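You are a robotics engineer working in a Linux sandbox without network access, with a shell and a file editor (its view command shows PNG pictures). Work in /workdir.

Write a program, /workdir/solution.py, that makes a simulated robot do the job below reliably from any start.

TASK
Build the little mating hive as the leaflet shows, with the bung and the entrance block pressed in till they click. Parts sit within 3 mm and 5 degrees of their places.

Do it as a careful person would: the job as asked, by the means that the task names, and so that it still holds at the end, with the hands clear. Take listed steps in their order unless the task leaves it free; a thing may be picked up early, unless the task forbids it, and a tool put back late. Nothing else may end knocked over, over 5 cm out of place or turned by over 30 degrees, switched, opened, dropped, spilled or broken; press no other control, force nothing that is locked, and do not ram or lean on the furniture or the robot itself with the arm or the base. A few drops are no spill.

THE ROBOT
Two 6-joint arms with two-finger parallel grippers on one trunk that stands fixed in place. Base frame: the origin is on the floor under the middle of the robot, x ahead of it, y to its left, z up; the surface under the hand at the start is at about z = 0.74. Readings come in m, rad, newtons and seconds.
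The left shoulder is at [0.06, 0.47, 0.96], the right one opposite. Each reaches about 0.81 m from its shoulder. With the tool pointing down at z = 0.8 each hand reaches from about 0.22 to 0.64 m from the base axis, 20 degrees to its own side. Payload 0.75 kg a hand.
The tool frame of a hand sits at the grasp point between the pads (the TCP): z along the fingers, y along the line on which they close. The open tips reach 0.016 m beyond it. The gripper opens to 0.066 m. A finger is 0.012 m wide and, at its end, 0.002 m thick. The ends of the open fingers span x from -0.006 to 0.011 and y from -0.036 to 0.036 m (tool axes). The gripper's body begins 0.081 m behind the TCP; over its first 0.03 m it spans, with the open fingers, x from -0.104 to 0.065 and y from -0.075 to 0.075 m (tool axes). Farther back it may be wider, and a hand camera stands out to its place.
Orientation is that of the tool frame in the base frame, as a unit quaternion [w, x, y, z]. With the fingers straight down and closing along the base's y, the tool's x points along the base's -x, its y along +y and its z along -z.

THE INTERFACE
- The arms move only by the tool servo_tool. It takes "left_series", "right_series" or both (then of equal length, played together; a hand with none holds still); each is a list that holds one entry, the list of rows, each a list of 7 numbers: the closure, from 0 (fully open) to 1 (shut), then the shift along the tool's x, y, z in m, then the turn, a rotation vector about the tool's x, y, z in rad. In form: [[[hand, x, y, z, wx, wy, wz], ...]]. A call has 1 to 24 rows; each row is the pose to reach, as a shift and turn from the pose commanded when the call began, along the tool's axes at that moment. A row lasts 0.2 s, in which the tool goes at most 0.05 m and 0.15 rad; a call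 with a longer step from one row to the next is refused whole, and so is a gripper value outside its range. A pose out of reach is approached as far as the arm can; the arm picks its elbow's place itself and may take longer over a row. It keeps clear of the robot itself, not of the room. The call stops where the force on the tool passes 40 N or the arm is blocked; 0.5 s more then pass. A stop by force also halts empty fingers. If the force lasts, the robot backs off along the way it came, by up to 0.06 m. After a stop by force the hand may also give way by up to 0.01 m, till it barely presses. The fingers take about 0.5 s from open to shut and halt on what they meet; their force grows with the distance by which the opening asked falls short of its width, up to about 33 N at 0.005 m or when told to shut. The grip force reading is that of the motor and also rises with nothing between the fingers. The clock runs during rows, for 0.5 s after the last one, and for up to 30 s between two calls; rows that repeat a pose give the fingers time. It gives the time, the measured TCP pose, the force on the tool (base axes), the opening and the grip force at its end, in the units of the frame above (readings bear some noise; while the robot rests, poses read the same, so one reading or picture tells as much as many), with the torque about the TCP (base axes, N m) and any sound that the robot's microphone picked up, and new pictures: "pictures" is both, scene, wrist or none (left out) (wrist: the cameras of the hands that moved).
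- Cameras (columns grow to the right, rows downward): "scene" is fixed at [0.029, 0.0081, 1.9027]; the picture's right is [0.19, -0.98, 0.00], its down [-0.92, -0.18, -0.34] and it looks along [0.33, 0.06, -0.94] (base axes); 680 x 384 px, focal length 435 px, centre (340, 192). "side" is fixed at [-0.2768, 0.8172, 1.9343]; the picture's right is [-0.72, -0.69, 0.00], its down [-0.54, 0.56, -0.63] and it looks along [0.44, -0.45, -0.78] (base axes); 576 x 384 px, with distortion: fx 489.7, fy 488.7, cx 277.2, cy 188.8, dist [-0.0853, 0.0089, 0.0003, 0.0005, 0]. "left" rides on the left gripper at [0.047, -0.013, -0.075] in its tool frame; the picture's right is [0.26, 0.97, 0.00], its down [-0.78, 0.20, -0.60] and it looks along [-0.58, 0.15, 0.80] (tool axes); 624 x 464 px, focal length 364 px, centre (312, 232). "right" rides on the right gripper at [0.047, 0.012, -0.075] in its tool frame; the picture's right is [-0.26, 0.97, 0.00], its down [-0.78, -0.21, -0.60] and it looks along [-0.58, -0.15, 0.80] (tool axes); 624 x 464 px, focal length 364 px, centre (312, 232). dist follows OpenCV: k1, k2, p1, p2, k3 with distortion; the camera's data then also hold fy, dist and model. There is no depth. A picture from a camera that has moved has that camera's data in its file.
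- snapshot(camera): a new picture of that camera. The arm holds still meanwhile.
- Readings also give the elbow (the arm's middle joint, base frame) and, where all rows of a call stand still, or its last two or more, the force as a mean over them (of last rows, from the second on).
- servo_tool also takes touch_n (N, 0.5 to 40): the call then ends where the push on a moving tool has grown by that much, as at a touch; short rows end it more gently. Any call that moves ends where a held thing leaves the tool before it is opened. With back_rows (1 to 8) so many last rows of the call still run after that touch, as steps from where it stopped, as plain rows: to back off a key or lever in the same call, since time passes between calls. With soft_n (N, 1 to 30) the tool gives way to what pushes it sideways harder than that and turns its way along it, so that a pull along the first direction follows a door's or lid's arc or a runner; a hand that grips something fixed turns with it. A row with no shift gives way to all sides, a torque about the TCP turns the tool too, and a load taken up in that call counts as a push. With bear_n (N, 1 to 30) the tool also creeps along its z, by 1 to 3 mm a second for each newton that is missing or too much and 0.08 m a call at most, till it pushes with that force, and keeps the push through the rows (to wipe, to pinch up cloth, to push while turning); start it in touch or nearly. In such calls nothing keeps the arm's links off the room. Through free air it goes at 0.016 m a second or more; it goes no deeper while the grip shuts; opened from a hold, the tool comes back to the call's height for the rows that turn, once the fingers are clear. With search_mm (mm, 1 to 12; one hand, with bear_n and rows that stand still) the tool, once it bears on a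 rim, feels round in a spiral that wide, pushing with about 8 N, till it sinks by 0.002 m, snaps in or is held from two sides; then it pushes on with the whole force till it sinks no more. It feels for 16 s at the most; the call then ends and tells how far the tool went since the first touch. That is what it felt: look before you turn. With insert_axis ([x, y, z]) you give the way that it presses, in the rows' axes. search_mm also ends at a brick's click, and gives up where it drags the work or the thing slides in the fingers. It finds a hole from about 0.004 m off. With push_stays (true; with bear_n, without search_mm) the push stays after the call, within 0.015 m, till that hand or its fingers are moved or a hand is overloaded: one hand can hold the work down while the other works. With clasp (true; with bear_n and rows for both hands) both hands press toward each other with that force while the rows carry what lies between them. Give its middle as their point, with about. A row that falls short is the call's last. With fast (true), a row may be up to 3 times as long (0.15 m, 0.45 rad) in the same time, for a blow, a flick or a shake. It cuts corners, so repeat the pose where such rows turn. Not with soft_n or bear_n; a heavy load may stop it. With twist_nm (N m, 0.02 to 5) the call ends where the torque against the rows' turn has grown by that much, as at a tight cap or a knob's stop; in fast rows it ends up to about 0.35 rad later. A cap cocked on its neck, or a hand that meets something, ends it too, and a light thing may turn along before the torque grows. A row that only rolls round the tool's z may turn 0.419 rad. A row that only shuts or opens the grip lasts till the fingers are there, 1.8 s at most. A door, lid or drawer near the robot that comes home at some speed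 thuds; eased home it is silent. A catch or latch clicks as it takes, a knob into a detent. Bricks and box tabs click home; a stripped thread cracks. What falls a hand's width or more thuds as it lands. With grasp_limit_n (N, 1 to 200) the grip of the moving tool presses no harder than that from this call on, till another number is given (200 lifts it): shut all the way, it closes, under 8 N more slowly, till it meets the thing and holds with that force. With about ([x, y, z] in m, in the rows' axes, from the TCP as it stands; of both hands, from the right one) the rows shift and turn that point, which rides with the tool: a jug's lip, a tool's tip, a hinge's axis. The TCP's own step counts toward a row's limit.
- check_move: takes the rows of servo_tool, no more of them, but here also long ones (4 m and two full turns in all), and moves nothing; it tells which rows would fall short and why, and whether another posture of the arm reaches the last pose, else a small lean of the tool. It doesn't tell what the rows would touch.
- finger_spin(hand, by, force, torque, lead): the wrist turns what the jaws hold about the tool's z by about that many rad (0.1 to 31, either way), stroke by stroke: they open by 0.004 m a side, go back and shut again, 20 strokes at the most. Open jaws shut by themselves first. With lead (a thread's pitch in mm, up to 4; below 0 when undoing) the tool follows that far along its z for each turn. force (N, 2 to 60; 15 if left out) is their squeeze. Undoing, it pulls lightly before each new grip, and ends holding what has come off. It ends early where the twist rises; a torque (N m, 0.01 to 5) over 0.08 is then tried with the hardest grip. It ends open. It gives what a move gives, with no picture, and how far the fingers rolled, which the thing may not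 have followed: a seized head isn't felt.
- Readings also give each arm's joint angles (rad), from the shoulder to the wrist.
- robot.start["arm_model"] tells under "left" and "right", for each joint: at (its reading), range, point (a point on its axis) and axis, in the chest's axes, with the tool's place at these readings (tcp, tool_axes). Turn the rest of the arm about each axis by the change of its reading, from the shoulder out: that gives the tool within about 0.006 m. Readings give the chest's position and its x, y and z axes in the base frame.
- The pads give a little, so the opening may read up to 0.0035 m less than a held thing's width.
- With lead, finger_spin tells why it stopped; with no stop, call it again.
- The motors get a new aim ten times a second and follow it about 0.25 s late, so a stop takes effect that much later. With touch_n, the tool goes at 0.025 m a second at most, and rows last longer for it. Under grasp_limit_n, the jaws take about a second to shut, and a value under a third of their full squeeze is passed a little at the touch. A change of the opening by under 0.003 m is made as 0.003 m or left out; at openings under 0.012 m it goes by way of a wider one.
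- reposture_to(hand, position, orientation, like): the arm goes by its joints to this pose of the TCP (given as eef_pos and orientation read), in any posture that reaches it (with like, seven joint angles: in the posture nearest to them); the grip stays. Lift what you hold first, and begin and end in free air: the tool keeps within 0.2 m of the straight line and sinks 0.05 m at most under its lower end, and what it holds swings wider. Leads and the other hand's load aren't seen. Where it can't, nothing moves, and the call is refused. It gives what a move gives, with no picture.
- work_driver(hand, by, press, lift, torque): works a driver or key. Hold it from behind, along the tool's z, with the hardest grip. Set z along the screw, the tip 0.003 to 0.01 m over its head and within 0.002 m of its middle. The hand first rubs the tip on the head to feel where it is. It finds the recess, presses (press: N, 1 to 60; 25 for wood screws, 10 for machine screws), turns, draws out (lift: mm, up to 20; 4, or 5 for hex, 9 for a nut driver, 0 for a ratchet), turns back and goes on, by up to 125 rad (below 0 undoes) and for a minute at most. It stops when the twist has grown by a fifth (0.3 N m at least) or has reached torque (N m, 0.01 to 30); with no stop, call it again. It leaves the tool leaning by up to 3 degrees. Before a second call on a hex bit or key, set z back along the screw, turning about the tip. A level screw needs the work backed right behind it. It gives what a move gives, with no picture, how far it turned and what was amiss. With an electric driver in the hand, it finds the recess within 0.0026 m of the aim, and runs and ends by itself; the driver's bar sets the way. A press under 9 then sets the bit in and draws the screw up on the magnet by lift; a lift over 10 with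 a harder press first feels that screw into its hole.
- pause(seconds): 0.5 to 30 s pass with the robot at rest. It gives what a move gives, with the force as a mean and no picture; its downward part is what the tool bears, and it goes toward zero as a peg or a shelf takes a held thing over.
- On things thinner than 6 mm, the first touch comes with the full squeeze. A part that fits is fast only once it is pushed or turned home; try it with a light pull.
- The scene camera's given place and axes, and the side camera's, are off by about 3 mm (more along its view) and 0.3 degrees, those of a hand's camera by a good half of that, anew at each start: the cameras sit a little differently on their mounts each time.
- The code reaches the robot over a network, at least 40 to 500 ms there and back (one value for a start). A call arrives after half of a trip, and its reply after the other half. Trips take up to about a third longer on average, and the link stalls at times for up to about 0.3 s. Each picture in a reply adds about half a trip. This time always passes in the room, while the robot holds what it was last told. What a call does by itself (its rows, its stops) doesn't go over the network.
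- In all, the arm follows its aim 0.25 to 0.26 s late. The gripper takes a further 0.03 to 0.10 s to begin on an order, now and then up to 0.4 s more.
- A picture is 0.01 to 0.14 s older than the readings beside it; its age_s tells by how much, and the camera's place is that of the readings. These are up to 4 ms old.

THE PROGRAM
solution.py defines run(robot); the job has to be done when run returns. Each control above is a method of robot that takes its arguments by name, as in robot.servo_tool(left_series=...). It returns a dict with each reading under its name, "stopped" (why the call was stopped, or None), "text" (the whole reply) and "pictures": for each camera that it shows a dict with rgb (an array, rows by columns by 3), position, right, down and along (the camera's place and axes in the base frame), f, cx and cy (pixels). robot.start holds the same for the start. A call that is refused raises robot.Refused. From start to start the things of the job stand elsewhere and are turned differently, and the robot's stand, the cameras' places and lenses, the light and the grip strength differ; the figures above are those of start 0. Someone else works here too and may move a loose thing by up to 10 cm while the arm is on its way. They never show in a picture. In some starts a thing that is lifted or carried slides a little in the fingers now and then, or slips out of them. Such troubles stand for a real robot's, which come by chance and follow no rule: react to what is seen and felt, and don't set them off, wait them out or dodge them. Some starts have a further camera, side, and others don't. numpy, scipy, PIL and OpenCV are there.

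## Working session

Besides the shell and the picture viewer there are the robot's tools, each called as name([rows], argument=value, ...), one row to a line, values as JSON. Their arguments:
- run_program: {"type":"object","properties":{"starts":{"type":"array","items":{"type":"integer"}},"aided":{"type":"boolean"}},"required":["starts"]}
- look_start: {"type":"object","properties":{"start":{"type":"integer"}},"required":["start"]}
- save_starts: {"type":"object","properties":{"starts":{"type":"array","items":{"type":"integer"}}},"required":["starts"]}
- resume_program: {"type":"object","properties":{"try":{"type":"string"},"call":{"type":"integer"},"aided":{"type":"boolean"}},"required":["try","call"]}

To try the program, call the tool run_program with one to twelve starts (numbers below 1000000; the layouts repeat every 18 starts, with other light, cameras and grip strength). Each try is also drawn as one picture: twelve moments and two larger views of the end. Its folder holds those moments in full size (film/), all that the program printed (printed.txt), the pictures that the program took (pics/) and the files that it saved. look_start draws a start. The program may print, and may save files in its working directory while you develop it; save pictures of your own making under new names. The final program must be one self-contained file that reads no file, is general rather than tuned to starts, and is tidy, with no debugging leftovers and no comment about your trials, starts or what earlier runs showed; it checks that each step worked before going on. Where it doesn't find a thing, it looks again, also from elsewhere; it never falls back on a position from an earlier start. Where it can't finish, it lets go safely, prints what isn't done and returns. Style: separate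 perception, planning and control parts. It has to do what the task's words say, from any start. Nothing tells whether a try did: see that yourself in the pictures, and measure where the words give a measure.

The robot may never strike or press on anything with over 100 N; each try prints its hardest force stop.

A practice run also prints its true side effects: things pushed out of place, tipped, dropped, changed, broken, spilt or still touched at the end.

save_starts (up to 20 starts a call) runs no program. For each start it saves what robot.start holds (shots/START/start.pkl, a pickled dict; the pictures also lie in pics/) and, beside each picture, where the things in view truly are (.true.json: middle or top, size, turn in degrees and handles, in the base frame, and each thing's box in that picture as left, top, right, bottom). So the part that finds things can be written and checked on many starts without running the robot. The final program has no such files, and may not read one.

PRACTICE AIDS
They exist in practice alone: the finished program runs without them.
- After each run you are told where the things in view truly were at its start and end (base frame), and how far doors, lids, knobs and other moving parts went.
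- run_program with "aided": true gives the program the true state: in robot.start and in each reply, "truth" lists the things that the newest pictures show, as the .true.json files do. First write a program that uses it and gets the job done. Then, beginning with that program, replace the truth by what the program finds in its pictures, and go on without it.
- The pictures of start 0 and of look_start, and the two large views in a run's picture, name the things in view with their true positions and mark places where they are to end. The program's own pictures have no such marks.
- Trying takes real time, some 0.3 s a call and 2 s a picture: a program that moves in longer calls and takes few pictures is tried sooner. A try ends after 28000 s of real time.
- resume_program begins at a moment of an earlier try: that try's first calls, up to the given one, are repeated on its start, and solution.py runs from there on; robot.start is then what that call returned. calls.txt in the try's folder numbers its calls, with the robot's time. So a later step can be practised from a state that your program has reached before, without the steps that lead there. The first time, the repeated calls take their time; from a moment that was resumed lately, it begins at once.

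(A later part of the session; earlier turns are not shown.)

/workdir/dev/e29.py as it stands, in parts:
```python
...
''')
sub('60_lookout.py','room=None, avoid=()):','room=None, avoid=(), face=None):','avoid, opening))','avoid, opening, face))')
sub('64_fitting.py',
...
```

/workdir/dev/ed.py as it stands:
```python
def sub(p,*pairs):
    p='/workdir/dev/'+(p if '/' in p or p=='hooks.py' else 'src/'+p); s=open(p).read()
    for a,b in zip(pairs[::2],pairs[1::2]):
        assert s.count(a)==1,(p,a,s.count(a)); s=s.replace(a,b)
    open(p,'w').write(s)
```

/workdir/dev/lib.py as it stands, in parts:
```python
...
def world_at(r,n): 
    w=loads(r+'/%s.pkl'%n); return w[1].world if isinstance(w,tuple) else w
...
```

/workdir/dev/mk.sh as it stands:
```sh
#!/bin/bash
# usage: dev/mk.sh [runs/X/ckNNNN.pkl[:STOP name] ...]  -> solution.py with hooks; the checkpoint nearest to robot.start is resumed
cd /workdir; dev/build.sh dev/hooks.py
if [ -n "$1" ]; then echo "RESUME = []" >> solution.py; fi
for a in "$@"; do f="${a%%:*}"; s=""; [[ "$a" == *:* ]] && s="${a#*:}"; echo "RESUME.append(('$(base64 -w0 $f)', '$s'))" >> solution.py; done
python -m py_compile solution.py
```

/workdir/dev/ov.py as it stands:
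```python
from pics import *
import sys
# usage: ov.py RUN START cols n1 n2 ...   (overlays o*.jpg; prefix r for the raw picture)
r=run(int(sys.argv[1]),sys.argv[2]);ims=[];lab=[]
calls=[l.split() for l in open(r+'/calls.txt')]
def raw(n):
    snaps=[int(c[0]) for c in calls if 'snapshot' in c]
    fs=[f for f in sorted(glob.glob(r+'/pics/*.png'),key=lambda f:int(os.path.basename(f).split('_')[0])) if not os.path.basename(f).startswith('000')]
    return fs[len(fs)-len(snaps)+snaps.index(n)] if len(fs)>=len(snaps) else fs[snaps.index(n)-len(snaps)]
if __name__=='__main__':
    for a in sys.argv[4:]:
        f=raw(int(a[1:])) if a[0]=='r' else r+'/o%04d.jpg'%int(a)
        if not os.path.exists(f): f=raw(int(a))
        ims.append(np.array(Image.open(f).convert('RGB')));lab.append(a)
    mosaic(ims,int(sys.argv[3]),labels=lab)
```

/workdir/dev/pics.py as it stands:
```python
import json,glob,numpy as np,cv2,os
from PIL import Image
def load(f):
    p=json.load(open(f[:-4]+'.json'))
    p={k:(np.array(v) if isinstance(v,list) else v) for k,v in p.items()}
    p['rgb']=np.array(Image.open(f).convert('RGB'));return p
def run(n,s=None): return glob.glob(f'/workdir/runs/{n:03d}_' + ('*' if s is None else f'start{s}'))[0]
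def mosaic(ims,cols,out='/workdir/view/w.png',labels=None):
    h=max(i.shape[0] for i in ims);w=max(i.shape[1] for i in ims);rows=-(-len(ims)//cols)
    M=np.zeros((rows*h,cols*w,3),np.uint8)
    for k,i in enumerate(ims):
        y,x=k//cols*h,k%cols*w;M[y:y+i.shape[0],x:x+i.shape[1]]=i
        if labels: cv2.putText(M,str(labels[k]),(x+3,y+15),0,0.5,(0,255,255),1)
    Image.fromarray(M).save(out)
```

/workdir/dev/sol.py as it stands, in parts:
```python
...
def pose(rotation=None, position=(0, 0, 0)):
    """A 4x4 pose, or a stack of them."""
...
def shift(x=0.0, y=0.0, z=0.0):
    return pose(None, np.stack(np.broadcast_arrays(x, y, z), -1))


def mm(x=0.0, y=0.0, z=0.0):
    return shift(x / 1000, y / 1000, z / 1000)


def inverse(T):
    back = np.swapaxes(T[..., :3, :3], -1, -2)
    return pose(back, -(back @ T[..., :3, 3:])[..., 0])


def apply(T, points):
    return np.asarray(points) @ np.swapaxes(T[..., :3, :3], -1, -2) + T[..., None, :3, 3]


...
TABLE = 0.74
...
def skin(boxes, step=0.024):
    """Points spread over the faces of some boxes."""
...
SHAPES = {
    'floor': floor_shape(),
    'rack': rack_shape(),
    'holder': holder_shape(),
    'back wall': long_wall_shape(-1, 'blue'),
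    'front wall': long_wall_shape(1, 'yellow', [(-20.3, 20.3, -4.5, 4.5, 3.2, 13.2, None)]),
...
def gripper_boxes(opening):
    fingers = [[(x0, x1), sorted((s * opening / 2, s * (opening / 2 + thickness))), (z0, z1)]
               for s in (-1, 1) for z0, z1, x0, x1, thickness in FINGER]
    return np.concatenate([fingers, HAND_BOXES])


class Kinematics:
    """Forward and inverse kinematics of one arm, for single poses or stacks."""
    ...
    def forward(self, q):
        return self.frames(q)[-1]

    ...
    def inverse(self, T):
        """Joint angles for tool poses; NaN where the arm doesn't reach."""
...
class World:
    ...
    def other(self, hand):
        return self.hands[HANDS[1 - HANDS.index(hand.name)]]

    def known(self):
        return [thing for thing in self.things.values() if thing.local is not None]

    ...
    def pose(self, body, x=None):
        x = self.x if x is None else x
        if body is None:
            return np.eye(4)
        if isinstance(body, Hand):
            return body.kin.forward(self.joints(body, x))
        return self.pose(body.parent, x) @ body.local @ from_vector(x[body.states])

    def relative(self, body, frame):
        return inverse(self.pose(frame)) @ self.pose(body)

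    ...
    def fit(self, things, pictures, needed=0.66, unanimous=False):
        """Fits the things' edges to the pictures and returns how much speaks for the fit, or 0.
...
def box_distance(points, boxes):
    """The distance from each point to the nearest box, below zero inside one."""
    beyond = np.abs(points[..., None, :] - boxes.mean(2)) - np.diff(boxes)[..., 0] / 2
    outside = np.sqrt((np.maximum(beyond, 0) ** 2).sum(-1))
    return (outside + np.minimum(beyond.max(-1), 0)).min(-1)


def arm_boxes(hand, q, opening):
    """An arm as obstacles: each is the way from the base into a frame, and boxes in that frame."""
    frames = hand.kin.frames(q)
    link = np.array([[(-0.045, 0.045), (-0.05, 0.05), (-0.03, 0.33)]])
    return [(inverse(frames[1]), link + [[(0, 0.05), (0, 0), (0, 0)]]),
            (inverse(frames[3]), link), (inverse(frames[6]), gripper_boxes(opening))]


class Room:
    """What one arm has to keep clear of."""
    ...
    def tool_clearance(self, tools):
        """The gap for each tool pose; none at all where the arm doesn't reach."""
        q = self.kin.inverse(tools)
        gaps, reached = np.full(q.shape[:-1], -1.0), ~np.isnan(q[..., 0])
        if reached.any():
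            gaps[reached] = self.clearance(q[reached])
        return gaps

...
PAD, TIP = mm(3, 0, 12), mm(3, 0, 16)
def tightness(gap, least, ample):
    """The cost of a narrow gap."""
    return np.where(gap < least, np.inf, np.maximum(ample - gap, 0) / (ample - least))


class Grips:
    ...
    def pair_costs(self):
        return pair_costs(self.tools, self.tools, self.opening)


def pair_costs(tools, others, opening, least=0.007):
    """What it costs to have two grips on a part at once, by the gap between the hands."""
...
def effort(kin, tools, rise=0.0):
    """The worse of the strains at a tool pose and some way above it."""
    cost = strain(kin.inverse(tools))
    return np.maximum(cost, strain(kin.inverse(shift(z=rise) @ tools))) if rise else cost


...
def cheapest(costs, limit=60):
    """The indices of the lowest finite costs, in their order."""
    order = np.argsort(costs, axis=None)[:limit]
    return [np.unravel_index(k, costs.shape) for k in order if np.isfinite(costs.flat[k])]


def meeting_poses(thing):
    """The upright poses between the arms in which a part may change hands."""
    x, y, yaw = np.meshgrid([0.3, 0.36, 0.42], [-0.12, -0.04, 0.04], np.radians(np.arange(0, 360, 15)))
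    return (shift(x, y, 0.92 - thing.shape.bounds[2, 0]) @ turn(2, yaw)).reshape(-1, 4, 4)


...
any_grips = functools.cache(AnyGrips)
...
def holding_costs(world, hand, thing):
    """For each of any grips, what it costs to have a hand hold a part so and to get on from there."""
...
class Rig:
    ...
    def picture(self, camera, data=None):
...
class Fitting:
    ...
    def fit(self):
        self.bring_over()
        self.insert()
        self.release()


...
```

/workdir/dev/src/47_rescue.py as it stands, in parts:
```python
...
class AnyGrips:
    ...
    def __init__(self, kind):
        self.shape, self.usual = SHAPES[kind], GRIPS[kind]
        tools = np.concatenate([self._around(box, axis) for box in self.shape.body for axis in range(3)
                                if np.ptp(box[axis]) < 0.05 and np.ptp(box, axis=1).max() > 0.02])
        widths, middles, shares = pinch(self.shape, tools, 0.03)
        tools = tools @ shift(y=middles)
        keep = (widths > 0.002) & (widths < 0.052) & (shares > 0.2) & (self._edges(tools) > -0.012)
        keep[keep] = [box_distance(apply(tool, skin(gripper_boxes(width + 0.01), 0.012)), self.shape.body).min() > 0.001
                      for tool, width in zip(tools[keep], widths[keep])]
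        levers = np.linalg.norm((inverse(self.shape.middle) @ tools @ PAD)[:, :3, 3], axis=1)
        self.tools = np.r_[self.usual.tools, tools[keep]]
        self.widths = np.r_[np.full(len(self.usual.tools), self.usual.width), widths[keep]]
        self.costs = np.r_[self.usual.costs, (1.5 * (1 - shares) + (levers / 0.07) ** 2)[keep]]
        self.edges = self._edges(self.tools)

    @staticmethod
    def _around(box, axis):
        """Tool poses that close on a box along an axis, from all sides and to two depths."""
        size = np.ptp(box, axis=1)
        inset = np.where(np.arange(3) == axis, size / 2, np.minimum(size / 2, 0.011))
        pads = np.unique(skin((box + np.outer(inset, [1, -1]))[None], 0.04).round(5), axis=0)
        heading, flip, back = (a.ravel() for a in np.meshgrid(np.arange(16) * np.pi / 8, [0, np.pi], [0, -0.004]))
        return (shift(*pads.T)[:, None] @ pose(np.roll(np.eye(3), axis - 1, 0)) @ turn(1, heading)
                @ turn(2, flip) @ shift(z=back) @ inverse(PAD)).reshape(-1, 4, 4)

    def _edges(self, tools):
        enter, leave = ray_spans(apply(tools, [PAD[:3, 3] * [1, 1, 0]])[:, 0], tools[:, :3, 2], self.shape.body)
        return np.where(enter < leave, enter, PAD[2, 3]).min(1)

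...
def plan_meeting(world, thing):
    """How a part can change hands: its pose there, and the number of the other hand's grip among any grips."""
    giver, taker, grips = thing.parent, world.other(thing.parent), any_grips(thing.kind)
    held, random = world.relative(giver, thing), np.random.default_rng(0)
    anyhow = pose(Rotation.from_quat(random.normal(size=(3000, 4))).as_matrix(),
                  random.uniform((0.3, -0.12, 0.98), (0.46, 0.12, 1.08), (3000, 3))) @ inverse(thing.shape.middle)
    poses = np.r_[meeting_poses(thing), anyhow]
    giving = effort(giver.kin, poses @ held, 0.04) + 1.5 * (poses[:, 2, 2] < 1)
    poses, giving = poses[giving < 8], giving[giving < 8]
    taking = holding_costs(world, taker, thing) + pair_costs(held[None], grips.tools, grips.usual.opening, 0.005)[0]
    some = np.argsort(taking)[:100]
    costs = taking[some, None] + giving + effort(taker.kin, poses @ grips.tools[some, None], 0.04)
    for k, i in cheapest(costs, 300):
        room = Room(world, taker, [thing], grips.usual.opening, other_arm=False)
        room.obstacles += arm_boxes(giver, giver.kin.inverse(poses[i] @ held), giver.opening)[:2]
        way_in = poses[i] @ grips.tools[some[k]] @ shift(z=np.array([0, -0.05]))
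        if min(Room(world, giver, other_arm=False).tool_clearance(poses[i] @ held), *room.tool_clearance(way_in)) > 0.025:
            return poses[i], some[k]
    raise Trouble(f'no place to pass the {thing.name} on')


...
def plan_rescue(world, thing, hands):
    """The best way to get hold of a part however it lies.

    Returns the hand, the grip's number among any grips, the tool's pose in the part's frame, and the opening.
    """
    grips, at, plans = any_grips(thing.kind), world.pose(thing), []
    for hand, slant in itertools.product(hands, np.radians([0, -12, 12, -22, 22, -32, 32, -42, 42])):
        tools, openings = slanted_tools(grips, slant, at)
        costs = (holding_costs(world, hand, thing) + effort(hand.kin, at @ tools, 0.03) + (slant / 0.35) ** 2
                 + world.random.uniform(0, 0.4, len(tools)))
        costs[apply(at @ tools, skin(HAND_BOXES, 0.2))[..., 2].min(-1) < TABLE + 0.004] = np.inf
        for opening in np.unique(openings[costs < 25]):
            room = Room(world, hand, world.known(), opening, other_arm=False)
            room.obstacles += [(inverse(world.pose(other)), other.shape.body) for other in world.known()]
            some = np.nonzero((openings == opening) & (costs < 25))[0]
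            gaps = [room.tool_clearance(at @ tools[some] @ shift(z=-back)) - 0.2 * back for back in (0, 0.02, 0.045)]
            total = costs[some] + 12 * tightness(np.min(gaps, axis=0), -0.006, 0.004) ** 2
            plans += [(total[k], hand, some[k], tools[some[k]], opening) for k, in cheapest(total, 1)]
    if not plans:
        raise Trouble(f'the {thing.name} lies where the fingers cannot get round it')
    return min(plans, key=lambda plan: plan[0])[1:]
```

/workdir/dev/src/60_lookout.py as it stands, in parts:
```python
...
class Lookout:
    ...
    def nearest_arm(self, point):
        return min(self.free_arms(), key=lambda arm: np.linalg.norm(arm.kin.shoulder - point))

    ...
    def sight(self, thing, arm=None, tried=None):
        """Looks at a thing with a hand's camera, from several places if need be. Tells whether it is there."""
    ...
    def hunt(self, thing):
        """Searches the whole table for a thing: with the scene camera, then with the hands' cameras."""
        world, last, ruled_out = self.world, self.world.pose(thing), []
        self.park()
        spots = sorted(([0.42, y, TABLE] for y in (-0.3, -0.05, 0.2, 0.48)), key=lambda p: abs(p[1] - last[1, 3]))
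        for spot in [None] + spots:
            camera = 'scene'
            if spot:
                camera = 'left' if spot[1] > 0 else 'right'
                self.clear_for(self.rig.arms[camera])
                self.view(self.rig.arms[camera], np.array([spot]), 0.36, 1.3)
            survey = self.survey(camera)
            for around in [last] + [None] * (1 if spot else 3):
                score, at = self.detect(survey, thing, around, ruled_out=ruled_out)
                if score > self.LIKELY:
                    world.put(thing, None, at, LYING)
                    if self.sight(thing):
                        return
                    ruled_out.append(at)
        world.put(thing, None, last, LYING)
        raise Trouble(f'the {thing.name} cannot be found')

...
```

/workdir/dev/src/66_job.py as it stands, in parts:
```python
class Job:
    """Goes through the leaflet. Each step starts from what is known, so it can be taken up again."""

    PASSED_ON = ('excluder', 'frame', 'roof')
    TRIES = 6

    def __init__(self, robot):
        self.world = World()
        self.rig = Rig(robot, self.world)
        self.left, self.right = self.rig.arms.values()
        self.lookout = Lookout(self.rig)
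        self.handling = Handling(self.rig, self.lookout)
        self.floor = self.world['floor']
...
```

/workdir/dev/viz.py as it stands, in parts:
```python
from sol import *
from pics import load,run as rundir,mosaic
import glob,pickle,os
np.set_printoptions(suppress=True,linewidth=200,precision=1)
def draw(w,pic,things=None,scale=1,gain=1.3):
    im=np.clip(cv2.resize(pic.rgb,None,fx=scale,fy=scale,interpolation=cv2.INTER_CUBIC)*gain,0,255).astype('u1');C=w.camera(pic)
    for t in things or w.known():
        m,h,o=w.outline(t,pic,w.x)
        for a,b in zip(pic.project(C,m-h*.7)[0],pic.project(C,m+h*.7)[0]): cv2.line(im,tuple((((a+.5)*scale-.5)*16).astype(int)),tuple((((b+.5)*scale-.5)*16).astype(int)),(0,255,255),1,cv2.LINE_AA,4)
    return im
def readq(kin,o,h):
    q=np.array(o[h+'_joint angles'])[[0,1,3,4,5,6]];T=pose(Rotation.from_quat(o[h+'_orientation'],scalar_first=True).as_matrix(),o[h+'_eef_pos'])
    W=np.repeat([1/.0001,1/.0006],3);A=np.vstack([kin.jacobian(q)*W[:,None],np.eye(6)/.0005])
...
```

```bash
cd /workdir/dev; cat > t_dbg.py <<'E'
from lib import *
np.set_printoptions(suppress=True,precision=0,linewidth=200)
world=world_at('/workdir/runs/036_start20','ck0300'); thing=world['left wall']
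giver, taker, grips = thing.parent, world.other(thing.parent), any_grips(thing.kind)
held, random = world.relative(giver, thing), np.random.default_rng(0)
anyhow = pose(Rotation.from_quat(random.normal(size=(3000, 4))).as_matrix(), random.uniform((0.3, -0.12, 0.98), (0.46, 0.12, 1.08), (3000, 3))) @ inverse(thing.shape.middle)
poses = np.r_[meeting_poses(thing), anyhow]
giving = effort(giver.kin, poses @ held, 0.04) + 1.5 * (poses[:, 2, 2] < 1)
poses, giving = poses[giving < 8], giving[giving < 8]
taking = holding_costs(world, taker, thing) + pair_costs(held[None], grips.tools, grips.usual.opening, 0.005)[0]
some = np.argsort(taking)[:100]
print(len(poses),np.isfinite(taking).sum(),taking[some][:20])
costs = taking[some, None] + giving + effort(taker.kin, poses @ grips.tools[some, None], 0.04)
print(np.isfinite(costs).sum())
for k, i in cheapest(costs, 300)[::15]:
    room = Room(world, taker, [thing], grips.usual.opening, other_arm=False)
    way_in = poses[i] @ grips.tools[some[k]] @ shift(z=np.array([0, -0.05])); a=room.tool_clearance(way_in)
    room.obstacles += arm_boxes(giver, giver.kin.inverse(poses[i] @ held), giver.opening)[:2]
    print(some[k],(grips.tools[some[k]]@PAD)[:3,3]*1e3,'%.1f'%costs[k,i],poses[i][:3,3]*1e3,poses[i][2,:3]*10,Room(world, giver, other_arm=False).tool_clearance(poses[i] @ held)*1e3,a*1e3,room.tool_clearance(way_in)*1e3)
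E
python3 t_dbg.py
```

```text
908 160 [3. 3. 3. 3. 3. 3. 3. 3. 3. 3. 3. 3. 3. 3. 3. 3. 3. 3. 3. 3.]
29376
68 [-40.   0.  50.] 3.7 [300. -40. 920.] [ 0.  0. 10.] -27.135758932814518 [50. 50.] [50. 50.]
66 [-40.   0.  50.] 4.0 [420.  40. 920.] [ 0.  0. 10.] -37.539701851727784 [50. 50.] [50. 50.]
66 [-40.   0.  50.] 4.1 [420. -40. 920.] [ 0.  0. 10.] -11.488077469703025 [50. 50.] [50. 50.]
56 [-40.   0.  50.] 4.2 [360.  40. 920.] [ 0.  0. 10.] -3.1900527396722347 [50. 50.] [50. 50.]
57 [-44.   0.  52.] 4.3 [420.  40. 920.] [ 0.  0. 10.] -3.701082409029245 [50. 50.] [50. 50.]
78 [-40.   0.  89.] 4.3 [360.  40. 920.] [ 0.  0. 10.] -35.88085696812532 [50. 50.] [50. 50.]
67 [-44.   0.  52.] 4.4 [300.  40. 920.] [ 0.  0. 10.] -4.099925828864366 [35. 30.] [35. 30.]
45 [-43.   0.  14.] 4.4 [360.  40. 920.] [ 0.  0. 10.] -3.1900527396722347 [50. 50.] [50. 50.]
94 [-40.   0.  89.] 4.5 [360. -40. 920.] [ 0.  0. 10.] 6.836051300733336 [50. 50.] [50. 50.]
57 [-44.   0.  52.] 4.5 [420. -40. 920.] [ 0.  0. 10.] 15.088634506944128 [50. 50.] [50. 50.]
57 [-44.   0.  52.] 4.5 [360.  40. 920.] [ 0.  0. 10.] -3.558951685071056 [50. 50.] [50. 50.]
42 [-40.   0.  11.] 4.6 [420. -40. 920.] [ 0.  0. 10.] -11.488077469703025 [19. 38.] [19. 38.]
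79 [-43.   0.  92.] 4.6 [360.  40. 920.] [ 0.  0. 10.] -3.558951685071056 [50. 50.] [50. 50.]
25 [-44.   0.  13.] 4.6 [420.  40. 920.] [ 0.  0. 10.] -3.701082409029245 [50. 50.] [50. 50.]
64 [-40.   0.  50.] 4.6 [ 420. -120.  920.] [ 0.  0. 10.] -11.045620743858072 [11. 27.] [11. 27.]
76 [-40.   0.  89.] 4.7 [300.  40. 920.] [ 0.  0. 10.] -36.209066079931965 [50. 50.] [50. 50.]
57 [-44.   0.  52.] 4.7 [360. -40. 920.] [ 0.  0. 10.] 15.0755469724984 [50. 50.] [50. 50.]
77 [-44.   0.  91.] 4.7 [ 360. -120.  920.] [ 0.  0. 10.] -5.8093635917232795 [50. 50.] [50. 50.]
26 [-40.   0.  11.] 4.7 [ 360. -120.  920.] [ 0.  0. 10.] -5.8093635917232795 [50. 50.] [50. 50.]
44 [-40.   0.  11.] 4.8 [ 420. -120.  920.] [ 0.  0. 10.] -27.93264818140729 [50. 50.] [50. 50.]
```

```bash
cd /workdir/dev; python3 - <<'E'
from ed import sub
sub('47_rescue.py',"""    poses, giving = poses[giving < 8], giving[giving < 8]
""","""    poses, giving = poses[giving < 8], giving[giving < 8]
    giving += tightness(Room(world, giver, other_arm=False).tool_clearance(poses @ held), 0.025, 0.026)
""","""        way_in = poses[i] @ grips.tools[some[k]] @ shift(z=np.array([0, -0.05]))
        if min(Room(world, giver, other_arm=False).tool_clearance(poses[i] @ held), *room.tool_clearance(way_in)) > 0.025:
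""","""        if room.tool_clearance(poses[i] @ grips.tools[some[k]] @ shift(z=np.array([0, -0.05]))).min() > 0.02:
""","for k, i in cheapest(costs, 300):","for k, i in cheapest(costs, 1000):",
"from all sides and to two depths","from all sides and to three depths",
"[0, np.pi], [0, -0.004]))","[0, np.pi], [-4, 0, 5]))","@ shift(z=back) @ inverse(PAD)","@ mm(z=deeper) @ inverse(PAD)","heading, flip, back = ","heading, flip, deeper = ",
"""        levers = np.linalg.norm((inverse(self.shape.middle) @ tools @ PAD)[:, :3, 3], axis=1)
        self.tools = np.r_[self.usual.tools, tools[keep]]
        self.widths = np.r_[np.full(len(self.usual.tools), self.usual.width), widths[keep]]
        self.costs = np.r_[self.usual.costs, (1.5 * (1 - shares) + (levers / 0.07) ** 2)[keep]]
""","""        levers = np.linalg.norm((inverse(self.shape.middle) @ tools @ PAD)[:, :3, 3], axis=1)
        costs = 1 - shares + (levers / 0.07) ** 2 + 1.5 * tightness(TIP[2, 3] - self._edges(tools), 0.003, 0.02)
        self.tools = np.r_[self.usual.tools, tools[keep]]
        self.widths = np.r_[np.full(len(self.usual.tools), self.usual.width), widths[keep]]
        self.costs = np.r_[self.usual.costs, costs[keep]]
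""",
"""        costs = (holding_costs(world, hand, thing) + effort(hand.kin, at @ tools, 0.03) + (slant / 0.35) ** 2
                 + world.random.uniform(0, 0.4, len(tools)))
""","""        costs = (holding_costs(world, hand, thing) + grips.costs + effort(hand.kin, at @ tools, 0.03)
                 + (slant / 0.35) ** 2 + world.random.uniform(0, 0.6, len(tools)))
""")
sub('60_lookout.py',"""                    if self.sight(thing):
                        return True
        return False

    def find_tumbled""","""                    arm = self.nearest_arm(last[:3, 3])
                    if self.sight(thing, arm) and world.fit([thing], [self.rig.picture(arm.hand.name)], 0.76):
                        return True
        return False

    def find_tumbled""")
sub('66_job.py',"TRIES = 6","TRIES = 8")
E
./mk.sh 'runs/036_start20/ck0300.pkl:right wall' 'runs/030_start47/ck0177.pkl:left wall' 'runs/028_start20/ck0206.pkl:right wall' 'runs/024_start23/ck0201.pkl:block' 'runs/026_start12/ck0037.pkl:back wall'; python3 t_res.py | cut -c1-200
```

```text
front wall left no 7 pad [ 4.  4. 77.] z [   0.    0. -100.] y [  -0. -100.    0.] w 17 cost 0.0 slant -32 open 66 at [581. 357. 781.] z [ 84.  -7. -53.] y [-53.   5. -85.] strain 2.4 6s
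  well held
left wall left no 98 pad [-44.   0.  87.] z [92.  0. 38.] y [  0. 100.   0.] w 9 cost 1.5 slant -32 open 66 at [488. 541. 789.] z [ 50. -72. -47.] y [-13.  47. -87.] strain 0.0 4s
  -> right no 262 pad [36.  0. 46.] z [-71.   0. -71.] y [  0. 100.   0.] w 9 cost 0.3 at [360.  40. 970.] up [  0.   0. 100.] strain 0.5 0.0 1.0s
  -> left no 2 pad [ 0.  0. 80.] z [ 28.   0. -96.] y [  0. 100.   0.] w 9 cost 0.1 at [300.  40. 970.] up [  0.   0. 100.] strain 0.0 0.0 0.9s
  well held
left wall left no 37 pad [-38.   0.   7.] z [-38.   0.  92.] y [  0. 100.   0.] w 9 cost 1.5 slant -32 open 66 at [489. 538. 791.] z [ 51. -67. -53.] y [-14.  54. -83.] strain 0.0 1s
  -> right no 74 pad [-35.   0.  50.] z [100.   0.   0.] y [  0. 100.   0.] w 9 cost 0.3 at [ 329.   88. 1076.] up [-45.  -8. -89.] strain 0.0 0.0 1.0s
  -> left no 11 pad [ 0.  0. 80.] z [-28.   0. -96.] y [  -0. -100.    0.] w 9 cost 0.1 at [300.  40. 970.] up [  0.   0. 100.] strain 0.1 0.0 1.0s
  well held
feeder right no 337 pad [ 0. 33. 69.] z [  0.  38. -92.] y [-100.   -0.   -0.] w 40 cost 0.7 slant 32 open 66 at [360. -28. 782.] z [-57.  28. -77.] y [-76.  16.  63.] strain 0.7 4s
  stands at [260. -20. 740.]
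```

resume_program(try="028_start20", call=206)

```text
start 20: the program ran to its end; ended at 597 s after 93 calls; force stops 0; side effects: none; picture: runs/038_start20/film.png
truly, at the start (base frame, m): hive floor middle [0.571, 0.094, 0.81], turned -100.0 degrees; blue back wall middle [0.621, 0.446, 0.798], turned -83.0 degrees; white end wall middle [0.505, 0.5, 0.798], turned -83.0 degrees; white end wall middle [0.523, 0.365, 0.798], turned -83.0 degrees; yellow front wall middle [0.574, 0.44, 0.798], turned -83.0 degrees; green feeder middle [0.357, 0.05, 0.788], turned 7.0 degrees; white queen excluder middle [0.346, -0.271, 0.801], turned -94.0 degrees; small comb frame middle [0.358, -0.083, 0.805], turned -94.0 degrees; small comb frame middle [0.355, -0.13, 0.805], turned -94.0 degrees; small comb frame middle [0.352, -0.177, 0.805], turned -94.0 degrees; small comb frame middle [0.349, -0.224, 0.805], turned -94.0 degrees; crown board middle [0.389, 0.488, 0.751], turned -89.0 degrees; red hive roof middle [0.594, -0.253, 0.763], turned 76.0 degrees; red entrance block middle [0.416, 0.308, 0.748], turned -90.0 degrees; feed hole bung middle [0.512, 0.271, 0.751], turned -98.0 degrees; comb holder middle [0.352, -0.177, 0.788], turned -94.0 degrees
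truly, at the end (base frame, m): hive floor middle [0.401, 0.22, 0.81], turned -179.0 degrees; blue back wall middle [0.401, 0.15, 0.806], turned -179.0 degrees; white end wall middle [0.456, 0.497, 0.761], turned -82.0 degrees; white end wall middle [0.508, 0.206, 0.806], turned -89.0 degrees; yellow front wall middle [0.573, 0.44, 0.798], turned -83.0 degrees; green feeder middle [0.541, 0.64, 0.788], turned 90.0 degrees; white queen excluder middle [0.346, -0.271, 0.801], turned -94.0 degrees; small comb frame middle [0.358, -0.083, 0.805], turned -94.0 degrees; small comb frame middle [0.355, -0.13, 0.805], turned -94.0 degrees; small comb frame middle [0.352, -0.177, 0.805], turned -94.0 degrees; small comb frame middle [0.349, -0.224, 0.805], turned -94.0 degrees; crown board middle [0.389, 0.488, 0.751], turned -89.0 degrees; red hive roof middle [0.594, -0.253, 0.763], turned 76.0 degrees; red entrance block middle [0.299, 0.365, 0.748], turned 120.0 degrees; feed hole bung middle [0.357, 0.663, 0.751], turned 164.0 degrees
Not done: right wall, front wall, block, feeder, excluder, frame 1, frame 2, frame 3, frame 4, crown, bung, roof.
```

resume_program(try="030_start47", call=177)

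```text
start 47: the program ran to its end; ended at 945 s after 176 calls; force stops 1, the hardest at 43 N; side effects: none; picture: runs/039_start47/film.png
truly, at the start (base frame, m): hive floor middle [0.497, 0.069, 0.81], turned 80.0 degrees; blue back wall middle [0.552, 0.459, 0.798], turned -85.0 degrees; white end wall middle [0.439, 0.518, 0.798], turned -85.0 degrees; white end wall middle [0.451, 0.382, 0.798], turned -85.0 degrees; yellow front wall middle [0.505, 0.455, 0.798], turned -85.0 degrees; green feeder middle [0.299, 0.055, 0.788], turned 73.0 degrees; white queen excluder middle [0.289, -0.354, 0.801], turned -96.0 degrees; small comb frame middle [0.31, -0.167, 0.805], turned -96.0 degrees; small comb frame middle [0.305, -0.214, 0.805], turned -96.0 degrees; small comb frame middle [0.3, -0.26, 0.805], turned -96.0 degrees; small comb frame middle [0.294, -0.307, 0.805], turned -96.0 degrees; crown board middle [0.317, 0.404, 0.751], turned -87.0 degrees; red hive roof middle [0.492, -0.301, 0.763], turned 84.0 degrees; red entrance block middle [0.276, 0.223, 0.748], turned -91.0 degrees; feed hole bung middle [0.296, 0.161, 0.751], turned 16.0 degrees; comb holder middle [0.3, -0.26, 0.788], turned -96.0 degrees
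truly, at the end (base frame, m): hive floor middle [0.324, 0.168, 0.81], turned 171.0 degrees; blue back wall middle [0.285, 0.322, 0.754], turned -20.0 degrees; white end wall middle [0.439, 0.518, 0.798], turned -85.0 degrees; white end wall middle [0.451, 0.382, 0.798], turned -85.0 degrees; yellow front wall middle [0.505, 0.455, 0.798], turned -85.0 degrees; green feeder middle [0.42, 0.636, 0.788], turned -90.0 degrees; white queen excluder middle [0.289, -0.354, 0.801], turned -96.0 degrees; small comb frame middle [0.31, -0.167, 0.805], turned -96.0 degrees; small comb frame middle [0.305, -0.214, 0.805], turned -96.0 degrees; small comb frame middle [0.3, -0.26, 0.805], turned -96.0 degrees; small comb frame middle [0.294, -0.307, 0.805], turned -96.0 degrees; crown board middle [0.321, 0.407, 0.751], turned -86.0 degrees; red hive roof middle [0.492, -0.301, 0.763], turned 84.0 degrees; red entrance block middle [0.298, 0.592, 0.748], turned 29.0 degrees; feed hole bung middle [0.276, -0.028, 0.751], turned -14.0 degrees
the back wall has shifted in the fingers.
stopped in row 9 (left hand): the held thing left the tool; the commanded pose is now the measured one.
the fingers do not get round the back wall.
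the fingers do not get round the back wall.
the fingers do not get round the back wall.
the fingers do not get round the back wall.
the fingers do not get round the back wall.
stopped in row 1 (left hand): the force on the tool passed its limit at 43 N (the readings are from after the stop); the commanded pose is now the measured one.
Stopping it has been tried often enough
Not done: back wall, left wall, right wall, front wall, block, feeder, excluder, frame 1, frame 2, frame 3, frame 4, crown, bung, roof.
```

```bash
cd /workdir; grep -v "s-FAIL\|glance\|CHECKPOINT\|fit rack\|FAIL\|floor\|offset\|offer" runs/038_start20/log.txt | sed -n 1,32p | cut -c1-150; echo; grep -v "s-FAIL\|glance\|CHECKPOINT\|floor" runs/039_start47/log.txt | sed -n 1,48p | cut -c1-190
```

```text
206 0s  build left wall
206 0s   find_fallen left wall
206 0s    sight rack
209 406s    sight left wall left
211 408s     det rack 0.29 ~2/-1
215 417s     fit right wall [215] 0.93 chi 0/4 ri0.93x39 
215 417s     fit front wall [215] 0.91 chi 1/3 fr0.91x54 
215 417s    find_tumbled left wall
217 423s     s-fit left wall [217] 0.82 chi 0/3 le0.82x10 =3
217 423s     s-fit left wall [217] 1.00 chi 0/4 le1.00x12 =6
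217 423s     s-fit left wall [217] 1.00 chi 0/4 le1.00x13 =6
217 423s     s-fit left wall [217] 1.00 chi 0/4 le1.00x13 =6
217 423s     s-fit left wall [217] 1.00 chi 0/3 le1.00x10 =4
217 423s     s-fit left wall [217] 0.89 chi 2/5 le0.89x21 =8
217 423s     s-fit left wall [217] 0.86 chi 0/6 le0.86x53 =17
217 423s     s-fit left wall [217] 0.86 chi 0/6 le0.86x48 =15
217 423s     s-fit left wall [217] 0.87 chi 0/6 le0.87x52 =17
217 423s     s-fit left wall [217] 0.85 chi 0/6 le0.85x54 =17
217 423s     s-fit left wall [217] 0.85 chi 0/6 le0.85x56 =17
217 423s     s-fit left wall [217] 0.86 chi 2/6 le0.86x46 =14
217 423s     s-fit left wall [217] 0.83 chi 2/6 le0.83x55 =15
217 423s     s-fit left wall [217] 0.85 chi 0/6 le0.85x57 =17
217 423s     sight left wall left
219 442s      fit left wall [219] 0.80 chi 4/6 le0.80x57 
219 442s     sight left wall left
221 446s      s-fit left wall [221] 0.99 chi 30/6 le0.99x37 =13
222 446s   rescue left wall
222 446s    RESCUE left wall mid [522.4 366.  799.3] up [   0.6   -0.1 -100. ] left no 177/14 pad [-2.  0. 16.] z [-0.4  0.   0.9] y [-0. -1. -0.] w 9
222 446s    sight left wall left
224 456s     fit left wall [224] 0.98 chi 1/6 le0.98x44 
224 456s    RESCUE left wall mid [522.8 366.  799.2] up [   0.7   -0.1 -100. ] left no 150/14 pad [ 0.  0. 16.] z [0. 0. 1.] y [0. 1. 0.] w 9 slant 0 
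224 456s    scoop_up left left wall 0.024

177 0s  recover
185 425s  build back wall
185 425s   WELL back wall off 3.1 0.00 gap 44.8 cost 0.0
190 437s   s-fit back wall [189, 190] 0.99 chi 0/9 ba0.99x126 | 1.00x57 0.97x69 =53
190 437s   s-fit back wall [189, 190] 0.99 chi 26/9 ba0.99x126 | 1.00x57 0.97x69 =51
190 437s   held moved [-0.4 -4.  16.8 -3.4  0.9 -2.8] w 8.3
190 437s   offset [  0.6  -1.1 130.2  -5.5   4.9   0.7]
190 437s   NOT WELL back wall off 20.3 0.00 gap 57.1 cost 0.0
190 437s   TROUBLE in build the back wall has shifted in the fingers
190 437s  recover
196 459s  build back wall
196 459s   NOT WELL back wall off 20.3 0.00 gap 57.1 cost 0.0
196 459s   pass_on back wall
196 459s    MEET no 216/14 pad [14.  0. 15.] z [-0.7  0.   0.7] y [-0. -1. -0.] w 9 at [ 291.5  -14.9 1030.2] up [90.7 35.1 23.3]
197 470s    !! ['stopped in row 9 (left hand): the held thing left the tool; the commanded pose is now the measured one'] ('left', [0.2594, 0.3725, 1.099], [0.5, 1.1, 1.8], 0.0)
197 470s    TROUBLE in pass_on stopped in row 9 (left hand): the held thing left the tool; the commanded pose is now the measured one
197 470s  recover
205 487s   calibrate 0.15
216 523s  build back wall
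216 523s   find_fallen back wall
216 523s    find_tumbled back wall
218 527s     s-fit back wall [218] 0.96 chi 1/6 ba0.96x66 =19
218 527s     s-fit back wall [218] 0.96 chi 1/6 ba0.96x66 =19
218 527s     s-fit back wall [218] 0.72 chi 0/6 ba0.72x113 =21
218 527s     s-fit back wall [218] 0.78 chi 1/6 ba0.78x131 =33
218 527s     sight back wall left
220 558s      fit back wall [220] 1.00 chi 1/6 ba1.00x53 
220 558s     sight back wall left
222 562s      fit back wall [222] 0.96 chi 1/5 ba0.96x65 
223 562s   rescue back wall
223 562s    RESCUE back wall mid [292.1 326.8 755.1] up [-0.1 99.5 10.3] left no 228/14 pad [19.  0. 93.] z [-0.4  0.  -0.9] y [ 0. -1. -0.] w 9 slant -42 open 66
223 562s    sight back wall left
225 570s     fit back wall [225] 0.99 chi 0/5 ba0.99x66 
225 570s    RESCUE back wall mid [292.1 326.8 755.1] up [-0.1 99.5 10.3] left no 228/14 pad [19.  0. 93.] z [-0.4  0.  -0.9] y [ 0. -1. -0.] w 9 slant -42 open 66
225 570s    scoop_up left back wall 0.066
229 589s     fit back wall [229] 1.00 chi 1/5 ba1.00x70 
232 594s     TROUBLE in scoop_up the fingers do not get round the back wall
232 594s  recover
237 607s  build back wall
238 607s   rescue back wall
238 607s    RESCUE back wall mid [291.8 326.6 755.1] up [-0.1 99.5 10.4] left no 228/14 pad [19.  0. 93.] z [-0.4  0.  -0.9] y [ 0. -1. -0.] w 9 slant -42 open 66
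238 607s    sight back wall left
240 616s     fit back wall [240] 1.00 chi 7/6 ba1.00x59 
240 616s    RESCUE back wall mid [290.8 327.3 755.2] up [-0.5 99.4 10.6] left no 228/14 pad [19.  0. 93.] z [-0.4  0.  -0.9] y [ 0. -1. -0.] w 9 slant -42 open 66
240 616s    scoop_up left back wall 0.066
243 627s     fit back wall [243] 1.00 chi 2/5 ba1.00x70 
247 634s     TROUBLE in scoop_up the fingers do not get round the back wall
247 634s  recover
```

```bash
cd /workdir/dev; python3 - <<'E'
from lib import *
np.set_printoptions(suppress=True,precision=1,linewidth=200)
r='/workdir/runs/039_start47'
for c in pickle.load(open(r+'/rec.pkl','rb')):
    if 226<=c['n']<=233 and 'left_aim' in c:
        k=Kinematics('left'); print(c['n'],np.array(c['left_eef_pos'])*1e3,'aim',k.forward(c['left_aim'])[:3,3]*1e3,'z',k.forward(c['left_q'])[:3,2]*100,'F',c['left_ft_force'],c['left_q'],c['left_width'])
E
python3 ov.py 039 47 2 225 229 >/dev/null; python3 - <<'E'
import cv2,glob,numpy as np
a=cv2.imread('/workdir/view/w.png'); f=sorted(glob.glob('/workdir/runs/039_start47/film/*')); print(a.shape,[x.split('/')[-1] for x in f])
E
```

```text
228 [276.3 265.7 818.2] aim [278.  265.1 819. ] z [ -8.5  67.  -73.8] F [2.9, -3.1, 4.8] [ 1.   0.5  1.8 -0.3  1.4 -2. ] 0.0659
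230 [276.2 273.7 806.7] aim [279.4 274.  806.5] z [ -9.1  67.  -73.7] F [1.3, -4.6, 4.9] [ 1.   0.6  1.9 -0.3  1.4 -2. ] 0.0659
231 [279.6 282.1 793.9] aim [279.9 294.6 783.7] z [ -7.4  64.4 -76.1] F [4.9, -24.4, 29.4] [ 0.9  0.6  1.9 -0.3  1.3 -2. ] 0.0659
232 [279.3 282.2 793.6] aim [283.8 278.7 798.6] z [ -7.5  64.2 -76.3] F [-5.6, 6.6, -1.3] [ 0.9  0.6  1.9 -0.3  1.3 -2. ] 0.0659
233 [279.5 281.9 793.7] aim [283.8 278.7 798.6] z [ -7.4  64.2 -76.3] F [-4.5, 5.1, 0.5] [ 0.9  0.6  1.9 -0.3  1.3 -2. ] 0.0659
(464, 1248, 3) ['00_0s.png', '01_51s.png', '02_95s.png', '03_156s.png', '04_226s.png', '05_323s.png', '06_455s.png', '07_594s.png', '08_692s.png', '09_781s.png', '10_896s.png', '11_945s.png']
```

View /workdir/view/w.png

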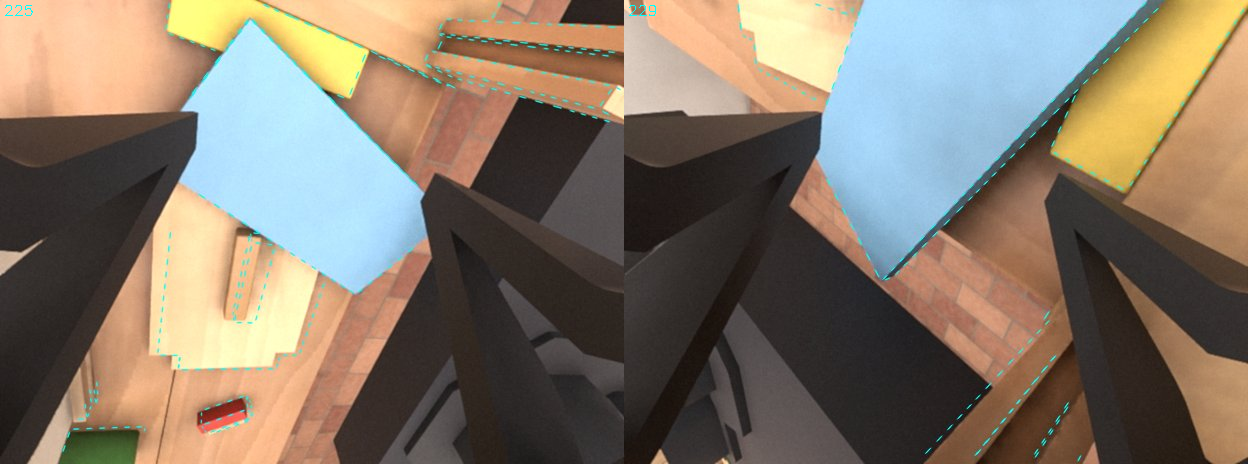

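```bash
cd /workdir/dev; python3 - <<'E'
from lib import *
np.set_printoptions(suppress=True,precision=1,linewidth=200)
r='/workdir/runs/039_start47'
w=world_at(r,'ck0232'); h=w.hands['left']; T=w.pose(h); t=w['back wall']
P=skin(gripper_boxes(0.066),0.004); pts=apply(T,P)
print('table',(pts[:,2].min()-TABLE)*1e3)
for o in w.known():
    d=box_distance(apply(inverse(w.pose(o)),pts),o.shape.body)
    if d.min()<.03: print(o.name,'%.1f'%(d.min()*1e3),P[d.argmin()]*1e3,apply(inverse(w.pose(o)),pts)[d.argmin()]*1e3)
P=skin(gripper_boxes(0.066))
for fw in (0,.008,.017):
    print(fw,box_distance(apply(inverse(w.pose(w['floor']))@T@shift(z=fw),P),SHAPES['floor'].body).min()*1e3, box_distance(apply(inverse(w.pose(w['floor']))@T@shift(z=fw),P),SHAPES['floor'].bulk).min()*1e3)
E
```

```text
table 15.321217816684829
floor -9.6 [-56.8   3.8 -93. ] [109.7 -61.3 123.6]
back wall 5.0 [ 9. 33. 16.] [ 32.1  -6.2 104.7]
0 -1.9245146046585302 -4.3068082273657184
0.008 -1.8511177228343056 -5.454582772890543
0.017 -2.4114738411690624 -5.545945414967349
```

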